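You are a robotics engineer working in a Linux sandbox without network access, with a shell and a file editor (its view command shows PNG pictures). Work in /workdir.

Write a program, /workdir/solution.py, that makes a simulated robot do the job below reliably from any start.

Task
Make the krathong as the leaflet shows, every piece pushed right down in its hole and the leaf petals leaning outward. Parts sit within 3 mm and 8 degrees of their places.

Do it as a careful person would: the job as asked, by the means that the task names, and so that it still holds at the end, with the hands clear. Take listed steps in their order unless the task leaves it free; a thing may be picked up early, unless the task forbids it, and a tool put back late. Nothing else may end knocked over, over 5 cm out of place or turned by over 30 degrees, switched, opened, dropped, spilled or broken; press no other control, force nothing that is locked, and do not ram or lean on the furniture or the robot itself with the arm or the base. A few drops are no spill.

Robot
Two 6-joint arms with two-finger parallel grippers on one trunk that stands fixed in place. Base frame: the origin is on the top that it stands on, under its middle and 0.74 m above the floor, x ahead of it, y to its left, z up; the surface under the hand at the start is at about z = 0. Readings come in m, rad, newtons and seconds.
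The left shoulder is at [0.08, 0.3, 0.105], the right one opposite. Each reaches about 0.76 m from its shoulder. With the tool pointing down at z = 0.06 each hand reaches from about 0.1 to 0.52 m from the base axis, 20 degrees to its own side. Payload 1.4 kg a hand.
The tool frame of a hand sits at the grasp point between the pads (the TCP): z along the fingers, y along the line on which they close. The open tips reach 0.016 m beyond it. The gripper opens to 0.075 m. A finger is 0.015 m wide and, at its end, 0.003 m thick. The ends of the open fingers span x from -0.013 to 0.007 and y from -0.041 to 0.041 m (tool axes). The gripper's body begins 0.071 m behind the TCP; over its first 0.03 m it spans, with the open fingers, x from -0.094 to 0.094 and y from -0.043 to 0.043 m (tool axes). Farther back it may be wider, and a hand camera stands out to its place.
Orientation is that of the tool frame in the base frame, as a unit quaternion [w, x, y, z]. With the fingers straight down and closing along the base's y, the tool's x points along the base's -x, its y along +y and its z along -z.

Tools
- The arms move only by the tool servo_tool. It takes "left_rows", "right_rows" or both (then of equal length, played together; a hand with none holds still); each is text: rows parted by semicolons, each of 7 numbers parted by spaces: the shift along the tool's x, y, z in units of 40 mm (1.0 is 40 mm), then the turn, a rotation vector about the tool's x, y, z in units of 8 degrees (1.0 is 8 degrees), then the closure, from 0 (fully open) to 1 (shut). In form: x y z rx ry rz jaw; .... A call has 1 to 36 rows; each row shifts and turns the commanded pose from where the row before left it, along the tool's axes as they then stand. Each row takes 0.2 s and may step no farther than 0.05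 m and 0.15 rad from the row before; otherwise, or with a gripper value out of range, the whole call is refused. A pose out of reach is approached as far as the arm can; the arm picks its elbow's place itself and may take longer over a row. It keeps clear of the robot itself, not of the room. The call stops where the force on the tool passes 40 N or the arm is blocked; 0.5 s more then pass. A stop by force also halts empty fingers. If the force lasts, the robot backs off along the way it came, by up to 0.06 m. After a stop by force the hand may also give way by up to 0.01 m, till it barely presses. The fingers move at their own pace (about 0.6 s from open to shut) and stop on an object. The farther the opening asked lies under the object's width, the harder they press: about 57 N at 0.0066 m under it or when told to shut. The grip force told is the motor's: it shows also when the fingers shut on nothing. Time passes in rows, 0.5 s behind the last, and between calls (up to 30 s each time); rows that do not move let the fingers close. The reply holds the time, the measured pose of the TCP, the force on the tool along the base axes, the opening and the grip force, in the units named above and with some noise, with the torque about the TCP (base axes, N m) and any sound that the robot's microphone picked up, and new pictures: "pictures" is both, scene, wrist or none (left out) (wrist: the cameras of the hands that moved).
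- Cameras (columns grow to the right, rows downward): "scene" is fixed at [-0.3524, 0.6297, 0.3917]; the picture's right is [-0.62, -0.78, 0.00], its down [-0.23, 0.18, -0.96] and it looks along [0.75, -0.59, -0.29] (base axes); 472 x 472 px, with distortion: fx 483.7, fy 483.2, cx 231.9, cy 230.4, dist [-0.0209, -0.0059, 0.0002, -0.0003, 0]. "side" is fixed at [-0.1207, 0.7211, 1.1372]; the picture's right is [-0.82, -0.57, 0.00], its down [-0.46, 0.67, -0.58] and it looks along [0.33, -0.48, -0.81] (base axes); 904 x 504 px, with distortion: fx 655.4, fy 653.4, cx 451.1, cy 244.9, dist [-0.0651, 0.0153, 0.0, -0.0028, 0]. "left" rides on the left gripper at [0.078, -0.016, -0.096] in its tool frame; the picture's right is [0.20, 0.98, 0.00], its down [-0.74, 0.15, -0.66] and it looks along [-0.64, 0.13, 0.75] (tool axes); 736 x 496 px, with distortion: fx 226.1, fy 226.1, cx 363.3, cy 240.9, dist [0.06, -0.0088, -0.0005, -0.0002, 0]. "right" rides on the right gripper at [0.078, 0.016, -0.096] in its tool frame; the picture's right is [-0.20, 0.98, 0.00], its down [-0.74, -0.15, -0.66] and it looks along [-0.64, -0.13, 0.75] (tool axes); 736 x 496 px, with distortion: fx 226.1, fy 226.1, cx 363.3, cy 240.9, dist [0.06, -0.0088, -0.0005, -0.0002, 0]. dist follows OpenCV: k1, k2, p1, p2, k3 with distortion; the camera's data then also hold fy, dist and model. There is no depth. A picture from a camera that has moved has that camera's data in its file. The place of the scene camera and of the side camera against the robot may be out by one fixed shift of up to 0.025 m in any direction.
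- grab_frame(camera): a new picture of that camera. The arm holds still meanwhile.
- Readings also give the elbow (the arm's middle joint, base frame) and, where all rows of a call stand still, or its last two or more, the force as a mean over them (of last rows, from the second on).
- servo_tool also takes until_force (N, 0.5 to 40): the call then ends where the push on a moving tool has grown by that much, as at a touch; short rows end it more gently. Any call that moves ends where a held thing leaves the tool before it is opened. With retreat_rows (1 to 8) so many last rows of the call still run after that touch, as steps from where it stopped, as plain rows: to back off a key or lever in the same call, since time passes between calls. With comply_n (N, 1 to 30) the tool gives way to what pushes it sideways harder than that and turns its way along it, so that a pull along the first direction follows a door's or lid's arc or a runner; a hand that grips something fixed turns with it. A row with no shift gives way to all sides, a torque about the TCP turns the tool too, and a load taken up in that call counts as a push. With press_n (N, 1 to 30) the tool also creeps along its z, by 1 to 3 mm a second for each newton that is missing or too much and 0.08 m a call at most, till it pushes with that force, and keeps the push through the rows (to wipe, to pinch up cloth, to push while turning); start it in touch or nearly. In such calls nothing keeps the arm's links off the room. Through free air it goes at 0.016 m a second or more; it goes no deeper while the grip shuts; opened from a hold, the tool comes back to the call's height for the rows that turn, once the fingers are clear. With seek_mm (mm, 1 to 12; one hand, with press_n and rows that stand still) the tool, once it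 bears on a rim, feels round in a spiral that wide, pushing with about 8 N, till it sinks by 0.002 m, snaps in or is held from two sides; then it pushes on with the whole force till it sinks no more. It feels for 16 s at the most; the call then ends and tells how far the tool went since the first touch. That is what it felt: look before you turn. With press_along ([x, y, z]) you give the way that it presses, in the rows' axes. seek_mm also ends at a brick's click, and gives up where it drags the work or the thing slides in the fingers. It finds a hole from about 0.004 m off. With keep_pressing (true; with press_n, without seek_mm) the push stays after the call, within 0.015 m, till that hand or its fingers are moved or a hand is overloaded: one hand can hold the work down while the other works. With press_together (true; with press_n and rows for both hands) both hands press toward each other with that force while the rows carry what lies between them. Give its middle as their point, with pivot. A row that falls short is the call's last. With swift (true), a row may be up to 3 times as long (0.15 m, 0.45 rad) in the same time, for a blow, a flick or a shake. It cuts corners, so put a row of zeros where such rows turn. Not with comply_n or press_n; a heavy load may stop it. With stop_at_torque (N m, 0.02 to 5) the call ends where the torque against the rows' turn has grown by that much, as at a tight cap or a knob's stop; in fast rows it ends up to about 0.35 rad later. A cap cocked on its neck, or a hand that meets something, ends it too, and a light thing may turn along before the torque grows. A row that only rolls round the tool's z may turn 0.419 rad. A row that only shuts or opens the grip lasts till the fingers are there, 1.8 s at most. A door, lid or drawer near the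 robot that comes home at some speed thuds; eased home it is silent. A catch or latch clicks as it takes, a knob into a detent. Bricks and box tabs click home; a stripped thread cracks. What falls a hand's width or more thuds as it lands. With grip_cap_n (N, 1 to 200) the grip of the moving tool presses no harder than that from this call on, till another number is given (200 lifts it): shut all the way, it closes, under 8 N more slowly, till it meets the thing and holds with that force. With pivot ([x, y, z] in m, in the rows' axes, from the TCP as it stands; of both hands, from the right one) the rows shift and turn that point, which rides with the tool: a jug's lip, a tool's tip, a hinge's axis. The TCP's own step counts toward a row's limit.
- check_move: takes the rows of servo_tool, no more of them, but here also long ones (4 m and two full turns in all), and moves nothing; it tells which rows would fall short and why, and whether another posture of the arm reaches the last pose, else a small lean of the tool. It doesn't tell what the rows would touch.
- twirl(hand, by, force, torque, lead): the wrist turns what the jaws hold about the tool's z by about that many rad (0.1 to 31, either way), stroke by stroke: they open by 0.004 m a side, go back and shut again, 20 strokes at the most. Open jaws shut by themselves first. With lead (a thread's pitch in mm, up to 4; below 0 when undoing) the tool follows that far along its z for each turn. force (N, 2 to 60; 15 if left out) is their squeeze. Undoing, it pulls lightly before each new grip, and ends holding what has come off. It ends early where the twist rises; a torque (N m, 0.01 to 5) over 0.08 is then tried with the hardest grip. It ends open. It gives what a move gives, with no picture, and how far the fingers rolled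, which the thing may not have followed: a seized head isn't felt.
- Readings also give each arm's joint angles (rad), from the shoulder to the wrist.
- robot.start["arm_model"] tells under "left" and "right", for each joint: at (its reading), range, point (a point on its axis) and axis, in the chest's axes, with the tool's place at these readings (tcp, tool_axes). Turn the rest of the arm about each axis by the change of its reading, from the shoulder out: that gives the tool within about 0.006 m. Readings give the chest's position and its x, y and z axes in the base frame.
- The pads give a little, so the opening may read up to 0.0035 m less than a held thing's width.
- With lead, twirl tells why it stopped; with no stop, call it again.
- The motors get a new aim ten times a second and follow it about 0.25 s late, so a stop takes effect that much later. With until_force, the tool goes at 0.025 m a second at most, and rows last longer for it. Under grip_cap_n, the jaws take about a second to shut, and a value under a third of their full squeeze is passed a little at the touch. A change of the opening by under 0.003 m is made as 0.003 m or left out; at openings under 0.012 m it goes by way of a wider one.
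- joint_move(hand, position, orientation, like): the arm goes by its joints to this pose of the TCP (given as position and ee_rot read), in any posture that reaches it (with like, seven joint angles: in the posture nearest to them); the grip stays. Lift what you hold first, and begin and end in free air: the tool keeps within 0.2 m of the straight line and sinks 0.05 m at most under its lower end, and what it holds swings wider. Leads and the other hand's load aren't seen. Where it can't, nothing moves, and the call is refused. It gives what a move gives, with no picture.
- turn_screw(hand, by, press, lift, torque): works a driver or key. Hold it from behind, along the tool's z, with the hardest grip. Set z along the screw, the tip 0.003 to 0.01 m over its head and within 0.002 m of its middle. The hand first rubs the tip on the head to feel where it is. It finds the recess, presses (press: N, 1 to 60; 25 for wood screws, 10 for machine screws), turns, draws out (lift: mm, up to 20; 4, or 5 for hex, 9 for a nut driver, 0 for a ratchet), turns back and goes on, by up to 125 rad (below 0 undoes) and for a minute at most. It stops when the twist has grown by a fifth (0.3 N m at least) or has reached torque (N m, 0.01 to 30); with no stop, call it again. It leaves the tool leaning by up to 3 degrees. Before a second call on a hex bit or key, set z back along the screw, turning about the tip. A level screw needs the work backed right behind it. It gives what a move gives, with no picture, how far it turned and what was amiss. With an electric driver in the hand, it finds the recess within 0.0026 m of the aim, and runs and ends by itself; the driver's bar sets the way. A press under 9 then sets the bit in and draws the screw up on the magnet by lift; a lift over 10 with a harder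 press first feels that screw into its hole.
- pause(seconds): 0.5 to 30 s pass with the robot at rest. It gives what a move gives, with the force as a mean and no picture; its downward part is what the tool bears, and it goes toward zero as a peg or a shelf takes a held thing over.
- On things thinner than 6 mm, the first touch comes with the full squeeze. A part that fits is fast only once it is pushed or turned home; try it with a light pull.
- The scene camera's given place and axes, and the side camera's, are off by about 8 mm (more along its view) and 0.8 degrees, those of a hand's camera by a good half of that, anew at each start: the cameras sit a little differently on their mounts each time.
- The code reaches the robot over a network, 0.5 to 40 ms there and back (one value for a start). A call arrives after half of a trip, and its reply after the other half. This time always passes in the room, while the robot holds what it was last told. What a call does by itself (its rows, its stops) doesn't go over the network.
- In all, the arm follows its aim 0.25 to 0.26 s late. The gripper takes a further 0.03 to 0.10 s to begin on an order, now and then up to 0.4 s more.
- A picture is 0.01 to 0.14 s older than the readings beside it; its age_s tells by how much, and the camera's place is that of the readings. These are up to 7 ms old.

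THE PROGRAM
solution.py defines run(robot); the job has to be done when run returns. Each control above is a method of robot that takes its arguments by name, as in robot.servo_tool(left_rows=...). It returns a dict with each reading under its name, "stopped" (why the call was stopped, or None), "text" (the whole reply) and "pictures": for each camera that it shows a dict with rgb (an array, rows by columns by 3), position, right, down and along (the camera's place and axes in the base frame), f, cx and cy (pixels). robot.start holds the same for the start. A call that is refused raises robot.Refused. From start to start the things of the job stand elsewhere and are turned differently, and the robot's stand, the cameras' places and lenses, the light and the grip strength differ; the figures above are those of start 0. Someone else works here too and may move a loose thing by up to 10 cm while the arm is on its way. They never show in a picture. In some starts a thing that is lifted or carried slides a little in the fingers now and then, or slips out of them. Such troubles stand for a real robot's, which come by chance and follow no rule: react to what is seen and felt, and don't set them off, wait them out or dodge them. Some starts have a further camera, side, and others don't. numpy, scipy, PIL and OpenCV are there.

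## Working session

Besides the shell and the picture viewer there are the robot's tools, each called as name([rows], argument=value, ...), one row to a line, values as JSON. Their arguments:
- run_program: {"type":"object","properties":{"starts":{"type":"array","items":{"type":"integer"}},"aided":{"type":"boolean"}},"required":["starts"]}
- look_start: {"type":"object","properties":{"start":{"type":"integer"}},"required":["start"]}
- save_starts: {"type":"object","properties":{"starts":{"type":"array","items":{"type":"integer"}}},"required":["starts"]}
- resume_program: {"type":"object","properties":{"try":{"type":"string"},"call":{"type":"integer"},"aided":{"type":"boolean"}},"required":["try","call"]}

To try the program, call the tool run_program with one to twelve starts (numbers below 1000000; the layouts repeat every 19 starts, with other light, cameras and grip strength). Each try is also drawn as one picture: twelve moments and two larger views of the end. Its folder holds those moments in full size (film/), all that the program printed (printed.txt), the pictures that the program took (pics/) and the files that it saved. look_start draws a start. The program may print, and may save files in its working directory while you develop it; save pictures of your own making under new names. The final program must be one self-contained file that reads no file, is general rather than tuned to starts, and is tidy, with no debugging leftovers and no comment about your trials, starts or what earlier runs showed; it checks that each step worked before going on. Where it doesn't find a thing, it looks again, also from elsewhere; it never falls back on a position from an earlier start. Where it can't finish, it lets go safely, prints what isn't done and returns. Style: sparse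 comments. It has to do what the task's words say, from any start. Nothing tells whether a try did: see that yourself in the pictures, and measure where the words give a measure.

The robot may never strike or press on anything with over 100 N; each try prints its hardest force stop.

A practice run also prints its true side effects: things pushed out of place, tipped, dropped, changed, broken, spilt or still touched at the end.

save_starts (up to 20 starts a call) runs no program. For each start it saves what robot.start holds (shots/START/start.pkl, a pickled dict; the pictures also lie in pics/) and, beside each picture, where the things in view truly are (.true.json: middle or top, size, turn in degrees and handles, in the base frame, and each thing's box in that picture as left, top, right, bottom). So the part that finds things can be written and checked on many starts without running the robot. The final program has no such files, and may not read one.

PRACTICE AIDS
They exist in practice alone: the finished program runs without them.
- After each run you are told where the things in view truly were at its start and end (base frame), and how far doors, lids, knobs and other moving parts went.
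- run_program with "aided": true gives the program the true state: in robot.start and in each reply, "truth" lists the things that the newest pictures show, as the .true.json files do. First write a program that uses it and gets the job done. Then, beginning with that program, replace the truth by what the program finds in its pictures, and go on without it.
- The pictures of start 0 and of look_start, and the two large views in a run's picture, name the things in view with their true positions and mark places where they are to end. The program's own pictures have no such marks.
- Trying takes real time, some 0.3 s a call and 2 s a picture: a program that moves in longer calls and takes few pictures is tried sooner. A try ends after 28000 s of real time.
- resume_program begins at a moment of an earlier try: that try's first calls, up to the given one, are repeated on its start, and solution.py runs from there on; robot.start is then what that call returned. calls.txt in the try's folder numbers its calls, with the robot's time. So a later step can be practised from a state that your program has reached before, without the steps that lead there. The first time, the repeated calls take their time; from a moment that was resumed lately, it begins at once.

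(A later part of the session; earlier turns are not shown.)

```bash
cd /workdir && cat prog/i_work.py
```

```text
# ---------------------------------------------------------------- taking and setting pieces

JAW_STIFFNESS, PUSH = 5.3 / MM, 36 * DEG
STEADY = (0.5 * MM, 0.5 * MM, 0.3 * MM), (0.08 * DEG, 0.08 * DEG, 0.35 * DEG)
CREEP, JOLT = (0.1 * MM, 0.3 * DEG), ((0.6 * MM, 0.2 * MM, 0.6 * MM), (0.5 * DEG, 1.5 * DEG, 0.5 * DEG))
GRASP, SLIP = np.array([[[2, 0.7, 2], [4, 8, 4]], [[3, 1, 3], [3, 10, 3]]]) * [[MM], [DEG]]
# How a held piece may have moved: along its axis in mm, and about the line between the fingers in degrees.
SLIPS = [(0, 0), (4, 0), (-5, 0), (0, 12), (0, -12), (8, 0), (4, 20), (4, -20), (-10, 0), (0, 30), (0, -30),
         (0, 50), (0, -50), (0, 75), (0, -75)]
# A petal may also have twisted about its length, or in its own plane.
TWISTS = DEG * np.array([(0, 0, 16), (0, 0, -16), (0, 20, 0), (0, -20, 0)])
GOOD = {'petal': 0.7, 'marigold': 0.63, 'amaranth': 0.63, 'candle': 0.63, 'incense': 0.66}


def off_place(kind, T):
    """How far, and by what angle, a piece is from its place, given its pose in the hole's frame."""
    return norm(T[:3, 3]), norm(rotvec(T)) if kind == 'petal' else np.arccos(min(T[2, 2], 1))


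def stem(kind):
    """How deep a piece goes into its hole."""
    return -piece_shape(kind).points[:, 2].min()


def in_place(kind, T):
    far, wide = off_place(kind, T)
    return far < (3.3 if kind == 'marigold' else 2.6) * MM and wide < 7.5 * DEG


def tip_doubt(piece):
    """By how much, and in which level direction, the place of a fitted piece's tip is least sure."""
    J = piece.T[:2, :3] @ np.hstack([np.eye(3), np.cross(np.eye(3), TIP).T])
    variances, ways = np.linalg.eigh(J @ piece.node.cover @ J.T)
    return np.sqrt(variances[1]), np.r_[ways[:, 1], 0]


class Worker(Planner):
    """Handles one piece at a time, and checks each step in the pictures."""

    def __init__(self, robot):
        super().__init__(robot)
        self.stale, self.attempt = False, None

    def fix(self, arms, pieces, holders=()):
        """Takes pictures, and fits the hands' poses and these pieces to them."""
        views = [self.look(arm) for arm in arms]
        for view in views:
            if view.arm.held:
                view.arm.held.node.parent = view.node
        others = self.things() + [arm.held for arm in arms if arm.held]
        matches = fit(views, self.pin(holders, STEADY) + pieces, others, (6, 3, 2, 1.5))
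        if holders and self.gone(matches, holders[0]):
            self.stale = True
            raise Setback('the base or a rack has been moved')
        for view in views:
            view.arm.drift = view.node.T @ inv(view.arm.tool()) @ view.arm.drift
        for piece in pieces:
            piece.quality = quality(matches, piece) - max(0.4 - tint_share(views, piece), 0) * (piece.kind != 'incense')
        return SimpleNamespace(views=views, matches=matches, others=others)

    def holders_near(self, spot):
        ranked = sorted((holder.distance(spot[None])[0], k) for k, holder in enumerate(self.holders()))
        return [self.holders()[k] for far, k in ranked if far < 0.12]

    def withdraw(self, arm, far=HOVER):
        """Moves the hand out of a tight place by the clearest straight way."""
        T = arm.tool()
        mix = np.linspace(0, 1, 5)[:, None]
        ways = mix * EZ - (1 - mix) * T[:3, 2]
        ways = unit(np.vstack([ways, np.repeat(ways, 8, 0) + RNG.normal(0, 0.3, (40, 3))]))
        q = arm.joints(shifted(T, far * np.array([0.1, 0.25, 0.5, 1])[:, None, None] * ways).reshape(-1, 4, 4))
        other = self.other(arm)
        things = self.obstacles() + [self.as_obstacle(other, margin=0)]
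        room = self.room(arm, np.nan_to_num(q).clip(Q_LOW, Q_HIGH), arm.width, things, self.load(arm), True)
        cost = np.log1p(np.exp(-room.clip(-5 * MM) / (2 * MM)).sum(1)) + 10 * (-slack(q)).clip(0) + 9 * (slack(q) < -0.14)
        cost = cost.reshape(4, -1).sum(0) + 0.5 * (np.arange(len(ways)) > 4)
        self.slide(arm, shifted(T, far * ways[np.argmin(cost)]), 5 * MM)

    def refit(self, arm, piece):
        """Looks at a loose piece from where the hand is."""
        piece.node.loosen(((2 * MM, 2 * MM, 0.4 * MM), (1.5 * DEG, 1.5 * DEG, 4 * DEG)))
        T, known, rack = piece.T, piece.quality, self.racks[1]
        # One picture can't tell how far off a stick is, but its hole can.
        for kind, hole in rack.holes if piece.kind in STICKS and self.in_hole(piece) else ():
            if kind == piece.kind and gap(rack.T @ hole, T)[0] < 10 * MM:
                piece.node = Node(hole, (0.4 * MM, DEG), rack.node)
        seen = self.fix([arm], [piece], self.holders_near(T[:3, 3]))
        piece.node.T, piece.node.parent, eye = piece.T, None, apply(inv(T), seen.views[0].eye())
        if piece.quality < SURE[piece.kind] - 0.17:
            piece.node.reset(T)
            hidden = agreement(seen.matches, piece)[1] < 0.3 * len(piece.shape.outline(eye)[0])
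            edge_on = piece.kind == 'petal' and abs(unit(eye) @ [0, 0.97, -0.25]) < 0.3 and piece.quality > 0.3
            piece.quality = known * (hidden or edge_on)
            if not piece.quality:
                raise Setback('the %s is not where it was' % piece.kind)
        piece.quality = max(piece.quality, known)

    def hold(self, arm, kind, T):
        """Notes a piece as held about like this."""
        arm.held = Piece(kind, T)
        arm.held.node.reset(T, GRASP * (0.5 if kind in STICKS else 1), GRIPS[kind].middle)
        arm.held.shape = piece_shape(kind, 1.0 if kind in STICKS else round(np.clip(arm.width / GRIPS[kind].width, 0.7, 1), 2))
        arm.held.node.cover = np.linalg.inv(arm.held.node.info)

    def poise(self, arm, kind, room):
        """The jaws shut in steps of 3 mm, and bite again after a faint touch. Opens them so that a step ends in a firm one."""
        starts = [width for width in GRIPS[kind].firm + MM * np.array([13, 10]) if width < room + 2 * MM]
        for width in starts * 2 or [room]:
            self.grip(arm, width, grip_cap_n=200)
            if abs(arm.width - width) < 0.3 * MM:
                break

    def close(self, arm, piece, room):
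        """Shuts the fingers on a piece; tells whether they have it."""
        kind, grip = piece.kind, GRIPS[piece.kind]
        T = inv(squared(kind, inv(piece.T) @ arm.tool()))
        for attempt in range(4):
            if kind not in STICKS:
                self.poise(arm, kind, room)
            self.grip(arm, 0, grip_cap_n=grip.force)
            if arm.width < 0.55 * grip.width:
                return False
            if kind in STICKS or 0.35 < arm.squeeze - 0.35 * grip.force < 3.6 + attempt:
                break
        if kind not in STICKS:
            # An order this near to the jaws' own aim leaves them as they are.
            self.grip(arm, arm.width - arm.squeeze / JAW_STIFFNESS + 1.4 * MM)
        self.hold(arm, kind, aligned(kind, T, arm.width))
        return True

    def release(self, arm):
        """Opens the fingers; the piece is noted where they had it."""
        piece = Piece(arm.held.kind, arm.tool() @ arm.held.node.T, (2 * MM, 4 * DEG))
        piece.quality, arm.held = 0, None
        self.loose.append(piece)
        self.grip(arm, GRIPS[piece.kind].slack, grip_cap_n=200)
        return piece

    def buried(self, piece):
        """Whether a pose puts the piece's tip into the base where there is no hole."""
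        tip = apply(inv(self.base.T) @ piece.T, TIP)
        return (self.base.shape.distance(tip[None])[0] < -1.5 * MM
                and min(norm((tip - T[:3, 3])[:2]) for _, T in HOLES) > 3 * MM)

    def check_hold(self, arm, arms, holders=(), touched=False):
        """Finds how the piece sits in the fingers; it may have slid, or swung about the line between them."""
        piece, grip, thin = arm.held, GRIPS[arm.held.kind], arm.held.kind == 'incense'
        piece.node.loosen(JOLT if touched else CREEP, grip.middle)
        before, cover, scale = piece.node.T, piece.node.cover, 0.4 if thin else 1
        seen = self.fix(arms, [piece], holders)
        # One picture can't tell where a thin stick is.
        if thin and len(arms) == 1 and arm.width > 0.55 * grip.width:
            piece.node.T, piece.node.cover = before, cover
            return seen

        def finding(matches, doubt, fits):
            return evidence(matches, piece, doubt + 0.2 * self.buried(piece)), piece.node.T, piece.node.cover, fits

        found = [finding(seen.matches, 0, piece.quality)]
        guesses = [swung(piece.kind, before, scale * angle * DEG) @ pose(p=slide * MM * EZ) for slide, angle in SLIPS]
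        if piece.kind == 'petal':
            guesses[5:5] = before @ pose(p=grip.middle) @ pose(rot(TWISTS)) @ pose(p=-grip.middle)
        for guess in guesses:
            if max(found, key=lambda each: each[0])[3] > GOOD[piece.kind] and not (touched and len(found) < 3):
                break
            piece.node.reset(guess, scale * SLIP, grip.middle)
            matches = fit(seen.views, [piece], seen.others, (8, 5, 3, 2, 1.5), [view.node for view in seen.views])
            found.append(finding(matches, 0.06 + gap(guess, before)[1] / (800 * DEG), quality(matches, piece)))
        _, piece.node.T, piece.node.cover, piece.quality = max(found, key=lambda each: each[0])
        pinched = in_pads(apply(piece.node.T, grip.line)).max() > -2 * MM
        blind = piece.quality < SURE[piece.kind] - 0.17
        if arm.width < 0.55 * grip.width or arm.squeeze < 0.6 and (blind or not pinched):
            self.release(arm)
            raise Setback('the %s has left the fingers' % piece.kind)
        return seen

    def pick(self, plan):
        arm, piece, kind, grip = plan.arm, plan.piece, plan.piece.kind, GRIPS[plan.piece.kind]
        arm.asked, self.attempt = plan.width, piece.T @ plan.G
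        self.travel(arm, arm.joints(backed(self.attempt, HOVER)), make_way=True)
        self.refit(arm, piece)
        plan = self.plan_pick(piece, arm, plan.outlook, 4, plan)
        if plan.risk > HOPELESS + 1:
            raise Setback('no room for the fingers')
        arm.asked, T = plan.width, piece.T @ plan.G
        centre = apply(piece.T, grip.middle)
        self.settle(arm, backed(T, 14 * MM), MM, PAD)
        self.refit(arm, piece)
        T = self.attempt = shifted(T, apply(piece.T, grip.middle) - centre)
        tips = apply(T, PAD + np.outer([-0.5, 0.5], EY) * (plan.width + 3 * MM))
        low = clearance(tips - MM * EZ, self.holders()).min() < 1.5 * MM
        self.settle(arm, backed(T, 4 * MM), MM, PAD, 0.7)
        self.slide(arm, shifted(T, -MM * low * EZ), 3 * MM, 0.6)
        standing = self.in_hole(piece)
        if not self.close(arm, piece, plan.width):
            self.grip(arm, plan.width, grip_cap_n=200)
            piece.quality = 0
            raise Setback('the fingers missed the %s' % kind)
        self.loose.remove(piece)
        if standing:
            self.slide(arm, shifted(T, (stem(kind) + 5 * MM) * piece.T[:3, 2]), 3 * MM)
        self.withdraw(arm, 15 * MM if standing else 30 * MM)
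        self.check_hold(arm, [arm])

    def shove(self, plan):
        """Pushes a lying piece along, with the fingers astride its end."""
        arm, piece, centre = plan.arm, plan.piece, plan.piece.centre
        arm.asked, self.attempt = plan.width, plan.path[0]
        self.travel(arm, arm.joints(backed(plan.path[0], HOVER)), make_way=True)
        self.refit(arm, piece)
        path = shifted(plan.path, (piece.centre - centre) * [1, 1, 0])
        self.settle(arm, backed(path[0], 10 * MM), MM, PAD)
        piece.quality = 0
        for k, T in enumerate(path):
            self.slide(arm, T, 4 * MM)
            piece.node.reset(shifted(plan.end, T[:3, 3] - path[-1, :3, 3]) if k else piece.T)
            self.settle(arm, T, 1.3 * MM, PAD, 0.5)
        self.slide(arm, shifted(T, 6 * MM * unit(path[0, :3, 3] - T[:3, 3])))
        self.withdraw(arm)

    def upright(self, arm, plan):
        """Swings the piece in the light grip, by short pushes of the other hand's finger tips."""
        helper, kind, goal = self.other(arm), arm.held.kind, lean(arm.held.node.T) - plan.swing

        def next_push():
            rest = lean(arm.held.node.T) - goal
            swing = rest / (abs(rest) // PUSH + 1)
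            return swing, arm.tool() @ pushing(kind, arm.held.node.T, swing, plan.R, np.linspace(0, 1, 4))

        self.travel(arm, plan.q, make_way=True)
        self.grip(helper, GRIPS[kind].fork)
        self.travel(helper, helper.joints(next_push()[1][0]))
        self.check_hold(arm, self.arms)
        self.settle(helper, next_push()[1][1], MM, NOSE)
        self.check_hold(arm, self.arms)
        for _ in range(4):
            swing, stops = next_push()
            self.slide(helper, stops[2:-2], 2.5 * MM, 0.4)
            self.hold(arm, kind, swung(kind, arm.held.node.T, swing))
            self.slide(helper, stops[-2], 4 * MM)
            self.check_hold(arm, self.arms, touched=True)
            if (lean(arm.held.node.T) - goal) * np.sign(plan.swing) < 7 * DEG or askew(kind, arm.held.node.T) > 11 * DEG:
                break
        self.slide(helper, stops[-1])
        self.check_hold(arm, self.arms)

    def lay_down(self, arm, outlook):
        T = self.plan_rest(arm, outlook)
        if T is None:
            raise Setback('no place to lay the %s down' % arm.held.kind)
        self.travel(arm, arm.joints(backed(T, HOVER)), make_way=True)
        self.settle(arm, shifted(T, 4 * MM * EZ), 1.5 * MM)
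        self.slide(arm, T, 2 * MM)
        self.grip(arm, GRIPS[self.release(arm).kind].wide)
        self.withdraw(arm)

    def watch(self, arm, T, hole, unsure):
        """Takes the other hand's camera to where it sees the hole and the piece over it, across the unsure direction."""
        helper, piece = self.other(arm), arm.held
        stands = arm.joints(np.array([T, shifted(T, 30 * MM * EZ), backed(T, HOVER)])).clip(Q_LOW, Q_HIGH)
        points = apply(hole, np.vstack([MOUTHS[piece.kind][::2], along(3 * MM * EZ, 35 * MM * EZ, 4 * MM)]))
        helper.asked = OPEN
        q = self.viewpoints(helper, hole[:3, 3] + 0.02 * EZ, (0.13, 0.26), (12, 65), 900,
                            [self.as_obstacle(arm, each, GRIPS[piece.kind].wide) for each in stands])
        if not len(q):
            return None
        eyes = (helper.tool(q) @ helper.mount())[:, :3, 3]
        seen = self.in_sight(helper, q, points, 40)
        hiding = [*arm.blockers(), *self.seated.values()]
        hiding += [Thing(piece.shape.solids[-1], arm.tool() @ piece.node.T)] * (piece.kind in FLOWERS)
        for eye, row in zip(eyes, seen):
            for thing in hiding:
                row &= ~thing.crossed(eye, points, MM)
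        rays = hole[:3, 3] - eyes
        worth = (seen.mean(1) + 0.05) * (0.15 + np.abs(np.cross(unit(rays), unsure)[:, 2])) / norm(rays)
        if piece.kind == 'petal':
            worth *= 0.2 + np.minimum(np.abs(unit(rays) @ hole[:3, 1]) / 0.45, 1)
        for k in np.argsort(-worth)[:4]:
            path = self.route(helper, q[k], self.obstacles(), 60)
            if path is not None:
                return self.run_through(helper, path)
        return None

    def locate(self, arm, T, hole):
        """Looks from new sides till the place of the held piece's tip is sure."""
        for _ in range(3):
            self.watch(arm, T, hole, tip_doubt(arm.held)[1])
            self.check_hold(arm, self.arms, [self.base])
            if tip_doubt(arm.held)[0] < 0.25 * MM and arm.held.quality > 0.5:
                break

    def seat(self, piece, k):
        self.loose.remove(piece)
        piece.node, piece.quality, self.seated[k] = Node(HOLES[k][1], parent=self.base.node), 1.0, piece
        self.base.shape = base_shape(tuple(sorted(self.seated)))

    def suspects(self, views, holes, unseen):
        """Those of the holes whose pieces the pictures show out of place; a hidden piece counts if `unseen`."""
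        found = []
        for k in holes:
            piece = self.seated[k]
            piece.node.reset(HOLES[k][1], ((0.6 * MM, 0.6 * MM, 3 * MM), 4 * DEG))
            matches = fit(views, [piece], self.things(), (5, 3, 2, 1.5), [self.base.node] + [view.node for view in views])
            fine = quality(matches, piece) > SURE[piece.kind] - 0.17 and in_place(piece.kind, inv(HOLES[k][1]) @ piece.node.T)
            if not fine and (unseen or agreement(matches, piece)[1] > 30):
                found.append(k)
        return found

    def inspect(self, holes):
        """Looks at seated pieces from new sides; one that is twice not seen in its place counts as loose again."""
        for first in (True, False):
            if holes:
                points, views = np.vstack([apply(self.hole(k), np.outer([0.01, 0.03], EZ)) for k in holes]), []
                others = [piece for k, piece in self.seated.items() if k not in holes]
                for arm in self.arms:
                    views += self.survey(arm, points, 2 + (len(holes) > 5), (0.17, 0.25), views, others)
                if self.gone(self.align(views), self.base):
                    self.stale = True
                    raise Setback('the base has been moved')
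                holes = self.suspects(views, holes, first)
        for k in holes:
            piece = self.seated.pop(k)
            piece.node, piece.quality = Node(piece.T), 0
            self.loose.append(piece)
        self.base.shape = base_shape(tuple(sorted(self.seated)))

    def set_in(self, arm, k, spin):
        """Feels the held piece's tip into a hole, takes it right down and lets go."""
        piece, kind, aside = arm.held, arm.held.kind, np.zeros(3)
        depth, end = stem(kind), -stem(kind) * EZ

        def goal(height):
            return shifted(self.hole(k) @ spin @ inv(piece.node.T), height * EZ)

        def tip():
            return apply(piece.T, end) - self.hole(k)[:3, 3]

        def lowest():
            for height in MM * np.array([-2, 0, 3, 6]):
                if np.isfinite(self.rate(arm, goal(height), GRIPS[kind].slack, self.obstacles(), depth * EZ, HOPELESS + 2)):
                    return height
            raise Setback('the %s has turned in the fingers' % kind)

        self.attempt = goal(0)
        self.travel(arm, arm.joints(goal(depth + 12 * MM)), make_way=True)
        self.check_hold(arm, [arm], [self.base])
        for attempt in range(9):
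            if attempt % 3 == 0:
                self.locate(arm, goal(0), self.hole(k))
            for _ in range(3):
                lowest()
                self.settle(arm, goal(depth + 5 * MM), 0.8 * MM, apply(piece.node.T, end))
                read = apply(arm.tool() @ piece.node.T, end)
                self.check_hold(arm, self.arms, [self.base])
                if norm(apply(piece.T, end) - read) < 1.5 * MM:
                    break
            self.settle(arm, shifted(goal(depth + 1.8 * MM), aside), 0.45 * MM, apply(piece.node.T, end), 0.6)
            self.slide(arm, shifted(goal(depth - 5 * MM), aside), 0.5 * MM, 0.5)
            self.check_hold(arm, self.arms, [self.base], True)
            if tip()[2] < -2.5 * MM and norm(tip()[:2]) < 2.5 * MM:
                break
            aside = ((-0.35 * tip()).clip(-MM, MM) + RNG.normal(0, 0.12 * MM * min(attempt + 1, 4), 3)) * [1, 1, 0]
            self.slide(arm, shifted(arm.tool(), 10 * MM * EZ), 3 * MM)
            self.check_hold(arm, self.arms, [self.base], True)
        else:
            raise Setback('the %s did not go in' % kind)
        for _ in range(2):
            low = lowest()
            self.slide(arm, goal(low), 0.9 * MM, 0.4)
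            self.check_hold(arm, self.arms, [self.base], True)
            if tip()[2] + depth < max(low, 0) + 3 * MM:
                break
        self.seat(self.release(arm), k)
        self.withdraw(arm)
        self.inspect(self.suspects(self.fix(self.arms, [], [self.base]).views, [k], True))

    def carry_on(self, arm):
        """Sets the held piece, uprighting it first where that helps; else lays it down for a better grasp."""
        outlook = self.outlook(arm.held.kind)
        for attempt in range(4):
            kind, T = arm.held.kind, arm.held.node.T
            plan = self.plan_setting(arm, outlook, T[None])[0]
            firm = askew(kind, T) < 8 * DEG and (kind != 'petal' or frailty(kind, T[None])[0] < 4.5)
            swing = attempt < 3 and firm and plan.cost > outlook.demand.min() + 2.5 and self.plan_upright(arm, outlook, plan.cost)
            if not swing:
                break
            self.upright(arm, swing)
        if np.isfinite(plan.cost):
            self.set_in(arm, plan.hole, plan.spin)
        else:
            self.lay_down(arm, outlook)
```

```bash
cd /workdir && cat prog/h_plan.py
```

```text
# ---------------------------------------------------------------- ways to hold a piece

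class Grip:
    """How a kind of piece is handled, in mm and newtons.

    It is taken by its sides on a line from start to end (y and z), and held well at the opening `firm`.
    It is swung by a push on the lever point, with fingers as far apart as `fork`.
    """

    def __init__(self, start, end, lever, width, play, force, firm=0, fork=0):
        self.line = along(MM * np.array([0, *start]), MM * np.array([0, *end]), 1.5 * MM)
        self.middle, self.lever, self.fork = self.line.mean(0), MM * np.array([0, *lever]), fork * MM
        self.width, self.force, self.firm = width * MM, force, firm * MM
        self.wide, self.slack = (width + play) * MM, max(width + 4, 14) * MM


GRIPS = {'petal': Grip((0.2, 2), (2.8, 26), (8.3, 41), 46.5, 8, 2, 42, 16),
         'marigold': Grip((0, 10), (0, 22), (0, -10), 36, 16, 1, 34),
         'amaranth': Grip((0, 9), (0, 20), (0, -10), 25, 16, 1, 22),
         'candle': Grip((0, 44), (0, 56), (0, 10), 12.8, 12, 15), 'incense': Grip((0, 54), (0, 68), (0, 25), 4, 16, 20)}
PAD, NOSE = np.array([-0.5 * MM, 0, FINGER[0, 0]]), MM * np.array([1, 0, 12.5])
HOVER, DEPTH, TIP = 40 * MM, 16.4 * MM, -16.4 * MM * EZ
# Where two fingers stand astride an end of a lying piece to shove it: y and z of the place, and their opening.
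FORKS = {'petal': MM * np.array([[0, -5, 28], [10, 48, 26]]), 'marigold': MM * np.array([[0, 0, 18]]),
         'amaranth': MM * np.array([[0, -1, 14]])}
# What it costs to upright a piece in the fingers, and to lay it down and take it again.
UPRIGHTING, DETOUR, HOPELESS = 1.5, 6.0, 7.0
# The farther a part of the hand is from its tips, the more room it wants.
MARGINS = np.minimum(0.06 * norm(hand_balls('left', 0)[:, :3] - PAD), 5 * MM)


def beyond(excess):
    """A cost that rises steeply past a limit."""
    return 3 * np.maximum(excess, 0) / MM


def crowding(room, weight=1.0):
    near = np.exp(-(room - MARGINS).clip(-5 * MM) / (2.5 * MM)).sum(-1)
    return weight * np.log1p(0.1 * near) + beyond(-(room - 0.3 * MARGINS).min(-1) - 0.7 * MM)


def strain(q, least=0.03):
    """The cost of joints near their limits, and of a stretched arm, which holds its aim badly."""
    stretch = np.exp((Q_LOW[2] - np.nan_to_num(q[..., 2]).clip(Q_LOW[2])) / 0.3)
    return 0.5 * np.exp(-(slack(q) - least).clip(0) / 0.08) + 60 * (least - slack(q)).clip(0) + 1.2 * stretch


def ball_gaps(balls, T, thing):
    P = apply(T, balls[..., :3])
    return thing.distance(P.reshape(-1, 3)).reshape(P.shape[:-1]) - balls[..., 3]


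def in_pads(P):
    """How far points in the tool's frame lie inside the pads' outline."""
    x, z = P[..., 0], P[..., 2]
    back = np.interp(-z, -FINGER[:, 0], FINGER[:, 1])
    return np.min([FINGER[0, 0] - z, FINGER_FRONT - x, 0.8 * (x - back), z + 0.03], 0)


def frailty(kind, T):
    """The cost of a shallow hold on a piece at these poses in the tool's frame."""
    grip = GRIPS[kind]
    hold = np.min([np.sort(in_pads(apply(T, grip.line + s * grip.width / 2 * EX)))[:, -3:].mean(1) for s in (-1, 1)], 0)
    return 1.2 * np.exp(-hold.clip(0) / (2.5 * MM)) + beyond(MM - hold)


def grasp_cost(kind, G, width):
    """What speaks against tool poses G in the piece's frame, closing along its x from this opening."""
    grip, shape, back = GRIPS[kind], piece_shape(kind), inv(G)
    free = ball_gaps(hand_balls('left', width), G, shape).min(1)
    wider = shape.rows[np.abs(shape.rows[:, 0, 0]) > grip.width / 2 + MM, 0]
    foul = in_pads(apply(back, wider)).max(1, initial=-1.0)
    shy = 3 * MM if kind in FLOWERS else 1.5 * MM
    middle, skew = apply(back, grip.middle), 1 - G[:, 0, 1] ** 2
    # A flower that is to be swung comes part way out of the fingers.
    short = (kind in FLOWERS) * (1 - G[:, 2, 2] ** 2) * (middle[:, 2] - 3 * MM).clip(0) / (12 * MM)
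    return (frailty(kind, back) + 2 * np.exp(-free.clip(0) / shy) + beyond(MM - free)
            + 2 * np.exp(foul.clip(None, 0) / (1.5 * MM)) + beyond(foul + MM) + 9 * skew
            + (middle[:, 1] / (6 * MM)) ** 2 + short)


@functools.lru_cache(None)
def grasps(kind):
    """Square grasps from all sides, each at the best place on the part, and their costs."""
    grip = GRIPS[kind]
    depth, face, lean = map(np.ravel, np.meshgrid(MM * np.array([2.5, 5, 9, 12]), (1, -1), DEG * np.arange(-180, 180, 7.5)))
    R = turn(EX, lean) @ frame(-EZ, face[:, None] * EY)
    G = pose(R, grip.line[:, None] - (R @ (PAD - depth[:, None] * EZ)[..., None])[..., 0])
    cost = np.array([grasp_cost(kind, each, grip.wide) for each in G])
    cost += (norm(grip.line - grip.middle)[:, None] / 0.025) ** 2
    G, cost = G[cost.argmin(0), np.arange(len(R))], cost.min(0)
    return G[cost < 3], cost[cost < 3]


def spins(kind):
    """Turns about a piece's axis that leave it the same."""
    return pose(turn(EZ, DEG * np.arange(0, 1 if kind == 'petal' else 180, 15)))


# How the pieces lie on a bare table: either face up.
RESTS = {kind: turn(EX, DEG * np.array(tilts)) for kind, tilts in (
    ('petal', (107, -78)), ('marigold', (57, -57)), ('amaranth', (69, -69)), ('candle', (90, -90)), ('incense', (90, -90)))}


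def from_above(R, G):
    """Which grasps can be made on a piece that lies like this."""
    return G[:, :3, 2] @ R[2] < -0.66


def squared(kind, G):
    """Tool poses in the frame of a round piece, with that frame turned so that they close along its x."""
    return G if kind == 'petal' else pose(turn(EZ, -heading(G[..., :3, 1]))) @ G


def aligned(kind, T, width):
    """A piece's pose in the tool's frame once the fingers have shut to this width: in their middle, and square if need be."""
    middle, x, R = GRIPS[kind].middle, T[:3, 0] * np.sign(T[1, 0]), T[:3, :3]
    if kind in STICKS or kind == 'petal' and width < GRIPS[kind].width - MM:
        R = turn(unit(np.cross(x, EY)), np.arccos(min(x[1], 1))) @ R
    return pose(R, apply(T, middle) * [1, 0, 1] - R @ middle)


def askew(kind, T):
    """The angle by which a held petal's blade is out of square with the fingers."""
    return np.arccos(min(abs(T[1, 0]), 1)) * (kind == 'petal')


def lean(T):
    """The angle, about the line between the fingers, by which a held piece's axis points past the wrist."""
    return np.arctan2(T[..., 0, 2], -T[..., 2, 2])


def swung(kind, T, angle):
    """A held piece's pose once it has swung about the pinch, till its lean is less by this angle."""
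    line = apply(T, GRIPS[kind].line)
    depth = in_pads(line)
    pivot = pose(p=line[depth > min(depth.max() - MM, 0)].mean(0))
    return pivot @ pose(turn(EY, angle)) @ inv(pivot) @ T


def pushing(kind, T, swing, R, parts):
    """Poses of the other hand, in the holding one's frame, as its tips come near, swing the piece and draw back.

    That hand follows half of the swing; it is turned like R where the piece has no lean.
    """
    spots, ahead = (apply(swung(kind, T, swing * each), GRIPS[kind].lever) for each in (parts, parts + 0.01))
    R = turn(EY, (swing * parts - lean(T)) / 2) @ R[..., None, :, :]
    ways = unit(ahead - spots)
    arc = pose(R, spots - 6 * MM * ways - R @ NOSE)
    near, off = shifted(arc[..., :1, :, :], -10 * MM * ways[0]), shifted(arc[..., -1:, :, :], -4 * MM * ways[-1])
    return np.concatenate([backed(near, 30 * MM), near, arc, off, backed(off, HOVER)], -3)


@functools.lru_cache(None)
def piece_balls(kind):
    balls = []
    for solid in piece_shape(kind).solids:
        P = lattice(solid.points.min(0), solid.points.max(0), MM)
        inside = -solid.distance(P)
        while (inside > 0).any():
            k = inside.argmax()
            balls.append([*P[k], inside[k] + MM])
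            inside[norm(P - P[k]) < inside[k] + 6 * MM] = 0
    return np.array(balls)


def load_of(kind, T):
    balls = piece_balls(kind)
    return np.c_[apply(T, balls[:, :3]), balls[:, 3]]


class Planner(Scout):
    """Chooses grasps, holes, and places to lay a piece down for a better grasp."""

    def __init__(self, robot):
        super().__init__(robot)
        self.failed = []

    def load(self, arm):
        return load_of(arm.held.kind, arm.held.node.T) if arm.held else None

    def free_holes(self, kind):
        return [k for k, (name, _) in enumerate(HOLES) if name == kind and k not in self.seated]

    def hole(self, k):
        return self.base.T @ HOLES[k][1]

    def in_hole(self, piece):
        tip = apply(piece.T, -14 * MM * EZ)[None]
        return piece.T[2, 2] > 0.9 and any(holder.distance(tip)[0] < -2 * MM for holder in self.holders())

    def rate(self, arm, T, width, things, rise=None, limit=HOPELESS):
        """What it costs to stand at these tool poses, to come and go along the fingers, and to rise so far."""
        shape, T = T.shape[:-2], T.reshape(-1, 4, 4)
        stands = [(T, 0.03, 1), (backed(T, 0.012), -0.02, 0.3), (backed(T, HOVER), -0.14, 0.3)]
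        stands += [] if rise is None else [(shifted(T, rise), 0.01, 0.3)]
        cost, postures, width = np.zeros(len(T)), [], np.broadcast_to(width, shape).ravel()
        for poses, least, weight in stands:
            postures.append(arm.joints(poses))
            cost += strain(postures[-1], least) * (0.4 + 0.6 * weight)
        for q, (_, _, weight) in zip(postures, stands):
            k = cost < limit
            if k.any():
                cost[k] += crowding(self.room(arm, q[k].clip(Q_LOW, Q_HIGH), width[k], things, each=True), weight)
        for old in self.failed:
            far, wide = gap(T, old)
            cost += 1.5 * np.exp(-far / 0.03 - wide / 0.4)
        return np.where(cost < limit, cost, np.inf).reshape(shape)

    def rate_setting(self, arm, kind, G, k, limit=3.5):
        """The cost of setting a piece in a hole, for each of these grasps and each turn about its axis."""
        balls = load_of(kind, self.hole(k))
        cost = self.rate(arm, self.hole(k) @ spins(kind) @ G[:, None], GRIPS[kind].slack,
                         self.obstacles(self.seated.get(k)), (DEPTH + 12 * MM) * EZ, limit)
        covered = gaps(balls[:, :3], balls[:, 3], self.loose).min() < -MM
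        blind = unit(apply(G, arm.mount()[:3, 3]) - TIP)[:, 2] > 0.75
        return cost + (2 * (1 + G[:, 2, 2]) + 0.4 * blind + DETOUR * covered)[:, None]

    def outlook(self, kind):
        """For each arm and square grasp, the cost of setting; and how much each free hole is needed for other pieces."""
        (G, cost), holes = grasps(kind), self.free_holes(kind)
        leans, faces = lean(inv(G)), G[:, 0, 1] > 0
        swings = np.abs(leans[:, None] - leans)
        uprighting = np.where((faces[:, None] == faces) & (np.abs(leans[:, None]) < 150 * DEG),
                              UPRIGHTING + (swings / (95 * DEG)) ** 4, np.inf)
        tables = {}
        for arm in self.arms:
            direct = np.transpose([self.rate_setting(arm, kind, G, k).min(1) + 0.5 * cost for k in holes])
            tables[arm] = np.minimum(direct, (uprighting[..., None] + direct).min(1))
        demand = np.zeros(len(holes))
        for piece in self.loose:
            if piece.kind == kind == 'petal':
                usable = from_above(piece.T[:3, :3], G)
                reaches = np.any([tables[arm][usable & (slack(arm.joints(piece.T @ G)) > 0.05)].min(0, initial=9) < DETOUR
                                  for arm in self.arms], 0)
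                demand += reaches / max(reaches.sum(), 1)
        return SimpleNamespace(holes=holes, demand=2 * demand,
                               costs={arm: (table + 2 * demand).min(1) for arm, table in tables.items()})

    def onward(self, kind, arm, outlook):
        """What is still to pay once the arm has a piece, for each square grasp."""
        awkward = np.min([grasps(kind)[0][:, :3, 2] @ R[2] for R in RESTS[kind]], 0) + 0.75
        return np.minimum(outlook.costs[arm], outlook.demand.min() + DETOUR + 6 * awkward.clip(0))

    def plan_pick(self, piece, arm, outlook, rounds, near=None, but=None):
        """The best way for this arm to take the piece: square grasps first, then small changes to them."""
        kind, others = piece.kind, self.obstacles(but or piece)
        grip, square, onward = GRIPS[kind], grasps(kind)[0], self.onward(kind, arm, outlook)
        rise = (DEPTH + 3 * MM) * piece.T[:3, 2] if self.in_hole(piece) else None
        weights = np.array([1, 1, 1, 20])

        def judge(T, width):
            cost = self.rate(arm, T, width, others, rise, 90)
            k = np.flatnonzero(np.isfinite(cost))
            G = squared(kind, inv(piece.T) @ T[k])
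            cost[k] += grasp_cost(kind, G, width[k]) if len(k) else 0
            total = cost.copy()
            total[k] += onward[cdist((G * weights).reshape(-1, 16), (square * weights).reshape(-1, 16)).argmin(1)]
            return cost, total

        if near:
            T, width = (piece.T @ near.G)[None], np.array([near.width])
        else:
            skews = turn(EZ, DEG * np.array([0, -18, 18] * (kind == 'petal') or [0]))
            turns = spins(kind) @ pose(p=grip.middle) @ pose(skews) @ pose(p=-grip.middle)
            T = (piece.T @ turns[:, None] @ square).reshape(-1, 4, 4)
            T = T[T[:, 2, 2] < -0.3]
            width = np.full(len(T), grip.wide)
        cost, total = judge(T, width)
        for scale in np.geomspace(0.6 if near else 1.5, 0.25, rounds):
            best = np.argsort(total)[:24]
            k = np.repeat(best[np.isfinite(total[best])], 16)
            if not len(k):
                break
            moves = scale * RNG.normal(size=(len(k), 6)) * np.repeat([1.5 * MM, 7 * DEG], 3) * (RNG.random((len(k), 6)) < 0.6)
            moves[::16] = 0
            T = T[k] @ pose(p=PAD) @ twist(moves) @ pose(p=-PAD)
            width = (width[k] + moves[:, 1] * RNG.normal(0, 2, len(k))).clip(grip.slack, grip.wide + 8 * MM)
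            cost, total = judge(T, width)
            keep = total.reshape(-1, 16).argmin(1) + np.arange(0, len(k), 16)
            T, width, cost, total = T[keep], width[keep], cost[keep], total[keep]
        k = total.argmin()
        lifted = load_of(kind, shifted(piece.T, 8 * MM * EZ))
        covered = gaps(lifted[:, :3], lifted[:, 3], [other for other in self.loose if other is not piece]).min() < -MM
        ease = 0.7 * (kind == 'petal' and rise is not None)
        return SimpleNamespace(piece=piece, arm=arm, G=inv(piece.T) @ T[k], width=width[k], outlook=outlook, risk=cost[k],
                               onward=np.nan_to_num(total[k]) - cost[k], cost=total[k] + ease + 3 * covered + 3 * (not piece.sure))

    def choose(self, pieces, outlook):
        """The cheapest way to take one of these pieces; None if there is no safe one."""
        rough = [self.plan_pick(piece, arm, outlook, 0) for piece in pieces for arm in self.arms]
        best = None
        for plan in sorted((plan for plan in rough if np.isfinite(plan.cost)), key=lambda plan: plan.cost):
            if best and (plan.cost - 0.9 * plan.risk > best.cost or best.risk < 2.2):
                continue
            plan = self.plan_pick(plan.piece, plan.arm, outlook, 4 if plan.risk < 2 else 12)
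            if plan.risk < HOPELESS and (not best or plan.cost < best.cost):
                best = plan
        return best

    def rate_shoves(self, piece, arm, shoves, most):
        """The costs of shoves, the tool's paths and the piece's last poses; only the likeliest are rated in full."""
        kind, things, grip = piece.kind, self.obstacles(piece), GRIPS[piece.kind]
        forks, (face, bend, length, aside, pitch, roll, sink) = shoves[:, :3], shoves[:, 3:].T
        ways = polar(heading(piece.T[:, 2]) + np.pi * (forks[:, 1] > 0.03) + bend)
        across = np.cross(EZ, ways)
        contact = apply(piece.T, np.c_[0 * bend, forks[:, :2]])
        spots = (contact + aside[:, None] * across)[:, None] + np.outer(length, np.linspace(0, 1, 7))[..., None] * ways[:, None]
        places = (pose(turn(EZ, bend), spots.swapaxes(0, 1)) @ pose(p=-contact) @ piece.T).swapaxes(0, 1)
        R = turn(across, pitch) @ turn(ways, roll) @ frame(-EZ, face[:, None] * ways)
        tips = np.concatenate([spots[:, :1] - 8 * MM * ways[:, None], spots[:, 2::2]], 1) - sink[:, None, None] * EZ
        paths = pose(R[:, None], tips - (R @ PAD)[:, None])
        # The piece must not run into anything, and ends within reach with room beside it.
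        rims, beside = (np.vstack([grip.line[::5] + s * (grip.width / 2 + more) * EX for s in (-1, 1)]) for more in (0, 8 * MM))
        rims = np.vstack([rims, TIP, piece.shape.solids[-1].centre])
        sunk = (clearance(apply(piece.T, rims), things).clip(None, 0) - clearance(apply(places[:, 1:], rims), things)).max((1, 2))
        free = clearance(apply(places[:, -1], beside) + 8 * MM * EZ, things).min(1)
        far = np.min([norm(apply(places[:, -1], piece.shape.hull.centre) - foot(hand)) for hand in SIDE], 0)
        cost = (beyond(sunk - 2 * MM) / 3 + 3 * np.exp(-free.clip(0) / (4 * MM)) + 60 * (np.abs(far - 0.3) - 0.16).clip(0)
                + 8 * length + 2 * np.exp(-sink / (2 * MM)) + (aside / (5 * MM)) ** 2
                + (bend / (25 * DEG)) ** 2 + (roll / (15 * DEG)) ** 2 + (pitch / (60 * DEG)) ** 2)
        k = np.argsort(cost + strain(arm.joints(paths)).max(1) + 4 * RNG.random(len(cost)))[:most]
        total = np.full(len(cost), np.inf)
        total[k] = (cost[k] + self.rate(arm, paths[k], forks[k, 2:], things, limit=200).max(1)
                    + beyond(MM - ball_gaps(hand_balls(arm.hand, forks[k, 2]), paths[k, 0], piece).min(1)))
        return total, paths, places[:, -1]

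    def plan_shove(self, piece, outlook):
        """A straight shove that takes a lying piece to where the fingers have room; None if there is no such."""
        kind, options, count = piece.kind, [], 8000
        if kind not in FORKS or abs(piece.T[2, 2]) > 0.7:
            return None
        # The bend from the piece's axis, the length, the offset aside, the tool's pitch and roll, and how deep its tips go.
        low, high = np.array([(-0.6, 0.02, -3 * MM, -1.1, -0.4, 0), (0.6, 0.2, 3 * MM, 1.1, 0.4, 7 * MM)])
        for arm in self.arms:
            shoves = np.c_[RNG.choice(FORKS[kind], count), RNG.choice([-1, 1], count), RNG.uniform(low, high, (count, 6))]
            cost, paths, places = self.rate_shoves(piece, arm, shoves, 400)
            for scale in np.geomspace(0.15, 0.04, 6):
                shoves = np.repeat(shoves[np.argsort(cost)[:16]], 12, 0)
                moves = scale * (high - low) * RNG.normal(size=(len(shoves), 6)) * (np.arange(len(shoves)) % 12 > 0)[:, None]
                shoves[:, 4:] = (shoves[:, 4:] + moves).clip(low, high)
                cost, paths, places = self.rate_shoves(piece, arm, shoves, len(shoves))
                cost[cost > np.repeat(cost.reshape(-1, 12).min(1), 12)] = np.inf
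            options += [SimpleNamespace(piece=piece, arm=arm, path=paths[k], width=shoves[k, 2], end=places[k], cost=cost[k])
                        for k in np.flatnonzero(cost < 14)]
        options = sorted(options, key=lambda plan: plan.cost)[:10]
        for plan in options:
            moved = Piece(kind, plan.end)
            plan.cost += min(12, *(self.plan_pick(moved, arm, outlook, 0, but=piece).risk for arm in self.arms))
        return min((plan for plan in options if plan.cost < 20), key=lambda plan: plan.cost, default=None)

    def plan_setting(self, arm, outlook, T):
        """For each of these poses of the held piece in the fingers, the cost of the best hole, that hole, and the turn."""
        kind = arm.held.kind
        cost = np.stack([self.rate_setting(arm, kind, inv(T), k, 5.5) + demand
                         for k, demand in zip(outlook.holes, outlook.demand)], 1)
        best = [np.unravel_index(each.argmin(), each.shape) for each in cost]
        return [SimpleNamespace(cost=each[n, m], hole=outlook.holes[n], spin=spins(kind)[m]) for each, (n, m) in zip(cost, best)]

    def rate_pushes(self, arm, swing):
        """Ways to turn the other hand for a push on the held piece, and their costs."""
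        kind, T, parts = arm.held.kind, arm.held.node.T, np.linspace(0, 1, 3)
        way = np.diff(apply(swung(kind, T, swing * parts[::2]), GRIPS[kind].lever), axis=0)
        fork, scatter = GRIPS[kind].fork, RNG.normal(0, 0.7, (600, 3))
        R = frame(unit(way) + scatter, RNG.normal(size=(600, 3)))
        if fork:
            # Two tips side by side keep a blade from twisting.
            fingers = unit(way) + scatter * [1, 0, 1]
            R = frame(fingers, np.cross(EY, fingers) * RNG.choice([-1, 1], (600, 1)) + RNG.normal(0, 0.07, (600, 3)))[:80]
        cost = (1 - R[:, :, 2] @ unit(way[0])) + 0.6 * (not fork) * (1 - np.abs(R[:, 1, 0]))
        R = turn(EY, (lean(T) - swing / 2) / 2) @ R
        path, pusher = pushing(kind, T, swing, R, parts), hand_balls(self.other(arm).hand, fork)
        holder = hand_balls(arm.hand, arm.width)
        shank = pusher[norm((pusher[:, :3] - NOSE)[:, ::2]) > 9 * MM]
        # A flower's lean shows only by its stem, which the pusher's own fingers must not hide.
        for n, part in ((1, 0), (5, 1)) if kind in FLOWERS else ():
            stem = apply(inv(path[:, n]) @ swung(kind, T, swing * part), along(TIP, 0 * EZ, 4 * MM))
            hidden = gripper(fork).crossed(self.other(arm).mount()[:3, 3], stem.reshape(-1, 3), MM)
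            cost += 0.8 * hidden.reshape(len(R), -1).mean(1)
        for n, part in zip((4, 2, 3, 1, 0, 6), (1, 0, 0.5, 0, 0, 1)):
            k = np.flatnonzero(cost < 5)
            hands = ball_gaps(pusher, path[k, n], Balls(holder[:, :3], holder[:, 3])).min(1)
            free = ball_gaps(shank, path[k, n], Thing(arm.held.shape, swung(kind, T, swing * part))).min(1)
            cost[k] += 6 * np.exp(-hands.clip(0) / (3 * MM)) + beyond(3 * MM - hands) + beyond(MM - free)
        k = np.argsort(cost)[:min(40, (cost < 4).sum())]
        return R[k], path[k][:, [0, 2, 4, 6]], cost[k]

    def plan_meeting(self, arm, swing):
        """Where the hands meet, low over the table, so that the other one can swing the held piece."""
        helper, things, fork, count = self.other(arm), self.obstacles(), GRIPS[arm.held.kind].fork, 8000
        R, paths, costs = self.rate_pushes(arm, swing)
        if not len(R):
            return None
        spots = RNG.uniform((0.15, -0.35, 0.08), (0.5, 0.35, 0.3), (count, 3))
        pitch, yaw, roll = RNG.uniform([-0.6, -1.3, -2], [2, 1.3, 2], (count, 3)).T
        T = pose(turn(EZ, heading(spots - foot(arm.hand))) @ turn(EY, pitch) @ turn(EZ, yaw) @ turn(EX, roll) @ TOOL_AT_REST, spots)
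        q = arm.joints(T)
        over_base = np.exp(-(norm((spots - self.base.T[:3, 3])[:, :2]) / 0.15) ** 6)
        by_foot = np.exp(-(np.min([norm((spots - foot(hand))[:, :2]) for hand in SIDE], 0) / 0.15) ** 6)
        cost = strain(q, 0.1) + 8 * spots[:, 2] + 2 * (over_base + by_foot)
        k = np.argsort(cost)[:1500]
        k = k[self.room(arm, np.nan_to_num(q[k]), arm.width, things, self.load(arm)) > 2 * ROOM][:600]
        others = helper.joints(T[k, None, None] @ paths)
        cost = cost[k, None] + costs + strain(others, 0.08).max(-1)
        n, m = np.arange(len(k)), (cost + RNG.random(cost.shape)).argmin(1)
        q, others, cost = q[k], others[n, m].clip(Q_LOW, Q_HIGH), cost[n, m]
        for n in np.argsort(cost)[:(cost < 10).sum()]:
            (a, ra), (b, rb) = arm.balls(q[n][None], arm.width), helper.balls(others[n], fork)
            apart = np.min([cdist(a[0], each) for each in b], 0) - ra[:, None] - rb
            if min(apart[:LINKS].min(), apart[:, :LINKS].min()) > 25 * MM and self.room(helper, others[n], fork, things).min() > 2 * ROOM:
                return SimpleNamespace(q=q[n], R=R[m[n]], swing=swing, cost=cost[n])
        return None

    def plan_upright(self, arm, outlook, limit):
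        """How to swing the held piece in the fingers, so that setting it costs less than the limit; None if there is no way."""
        kind, T = arm.held.kind, arm.held.node.T
        swings = lean(T) - DEG * np.arange(-48, 49, 8)
        ends = swung(kind, T, swings)
        setting = np.array([plan.cost for plan in self.plan_setting(arm, outlook, ends)]) + 2 * frailty(kind, ends)
        cost = 0.6 * setting + 0.4 * ndimage.maximum_filter1d(setting, 3).clip(None, setting + 4) + 0.4 * np.abs(swings)
        for k in np.argsort(cost)[:5]:
            for most in (100 * DEG, 50 * DEG) if setting[k] + UPRIGHTING < limit and abs(swings[k]) > 6 * DEG else ():
                plan = self.plan_meeting(arm, swings[k].clip(-most, most))
                if plan:
                    return plan
        return None

    def plan_rest(self, arm, outlook):
        """A tool pose at which to lay the held piece on a free part of the table, where it is best taken again."""
        kind, count, things = arm.held.kind, 12000, self.obstacles()
        shape, G = piece_shape(kind), grasps(kind)[0]
        spots = RNG.uniform((0.13, -0.5, 0.01), (0.52, 0.5, 0.01), (count, 3))
        free = np.min([thing.distance(spots) for thing in things], 0) - shape.hull.radius
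        spots, free = spots[free > 0], free[free > 0]
        rests = turn(EZ, RNG.uniform(-np.pi, np.pi, len(spots))) @ RESTS[kind][RNG.integers(2, size=len(spots))]
        errors = RNG.normal(0, 1, (len(spots), 3)) * RNG.random((len(spots), 1)) * DEG * np.array([22, 0, 14])

        def lying(R):
            heights = -(R[:, 2] @ shape.points.T).min(1, keepdims=True)
            return pose(R, (spots - R @ shape.hull.centre) * [1, 1, 0] + heights * EZ)

        T = shifted(lying(rests @ rot(errors)), MM * EZ) @ inv(arm.held.node.T)
        cost = (norm(errors) / (18 * DEG)) ** 2 + 3 * np.exp(-free / 0.02) + strain(arm.joints(T)) + 9 * (T[:, 2, 2] > -0.55)
        places, best = lying(rests), (np.inf, None)
        for k in np.argsort(cost + RNG.random(len(cost)))[:80]:
            total = cost[k] + self.rate(arm, T[k], GRIPS[kind].wide, things)
            if total < best[0]:
                usable = from_above(rests[k], G)
                again = [self.rate(each, places[k] @ G[usable], GRIPS[kind].wide, things)
                         + np.minimum(outlook.costs[each][usable], DETOUR) for each in self.arms]
                best = min(best, (total + min(np.min(again), 2 * DETOUR), T[k]), key=lambda option: option[0])
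        return best[1]
```

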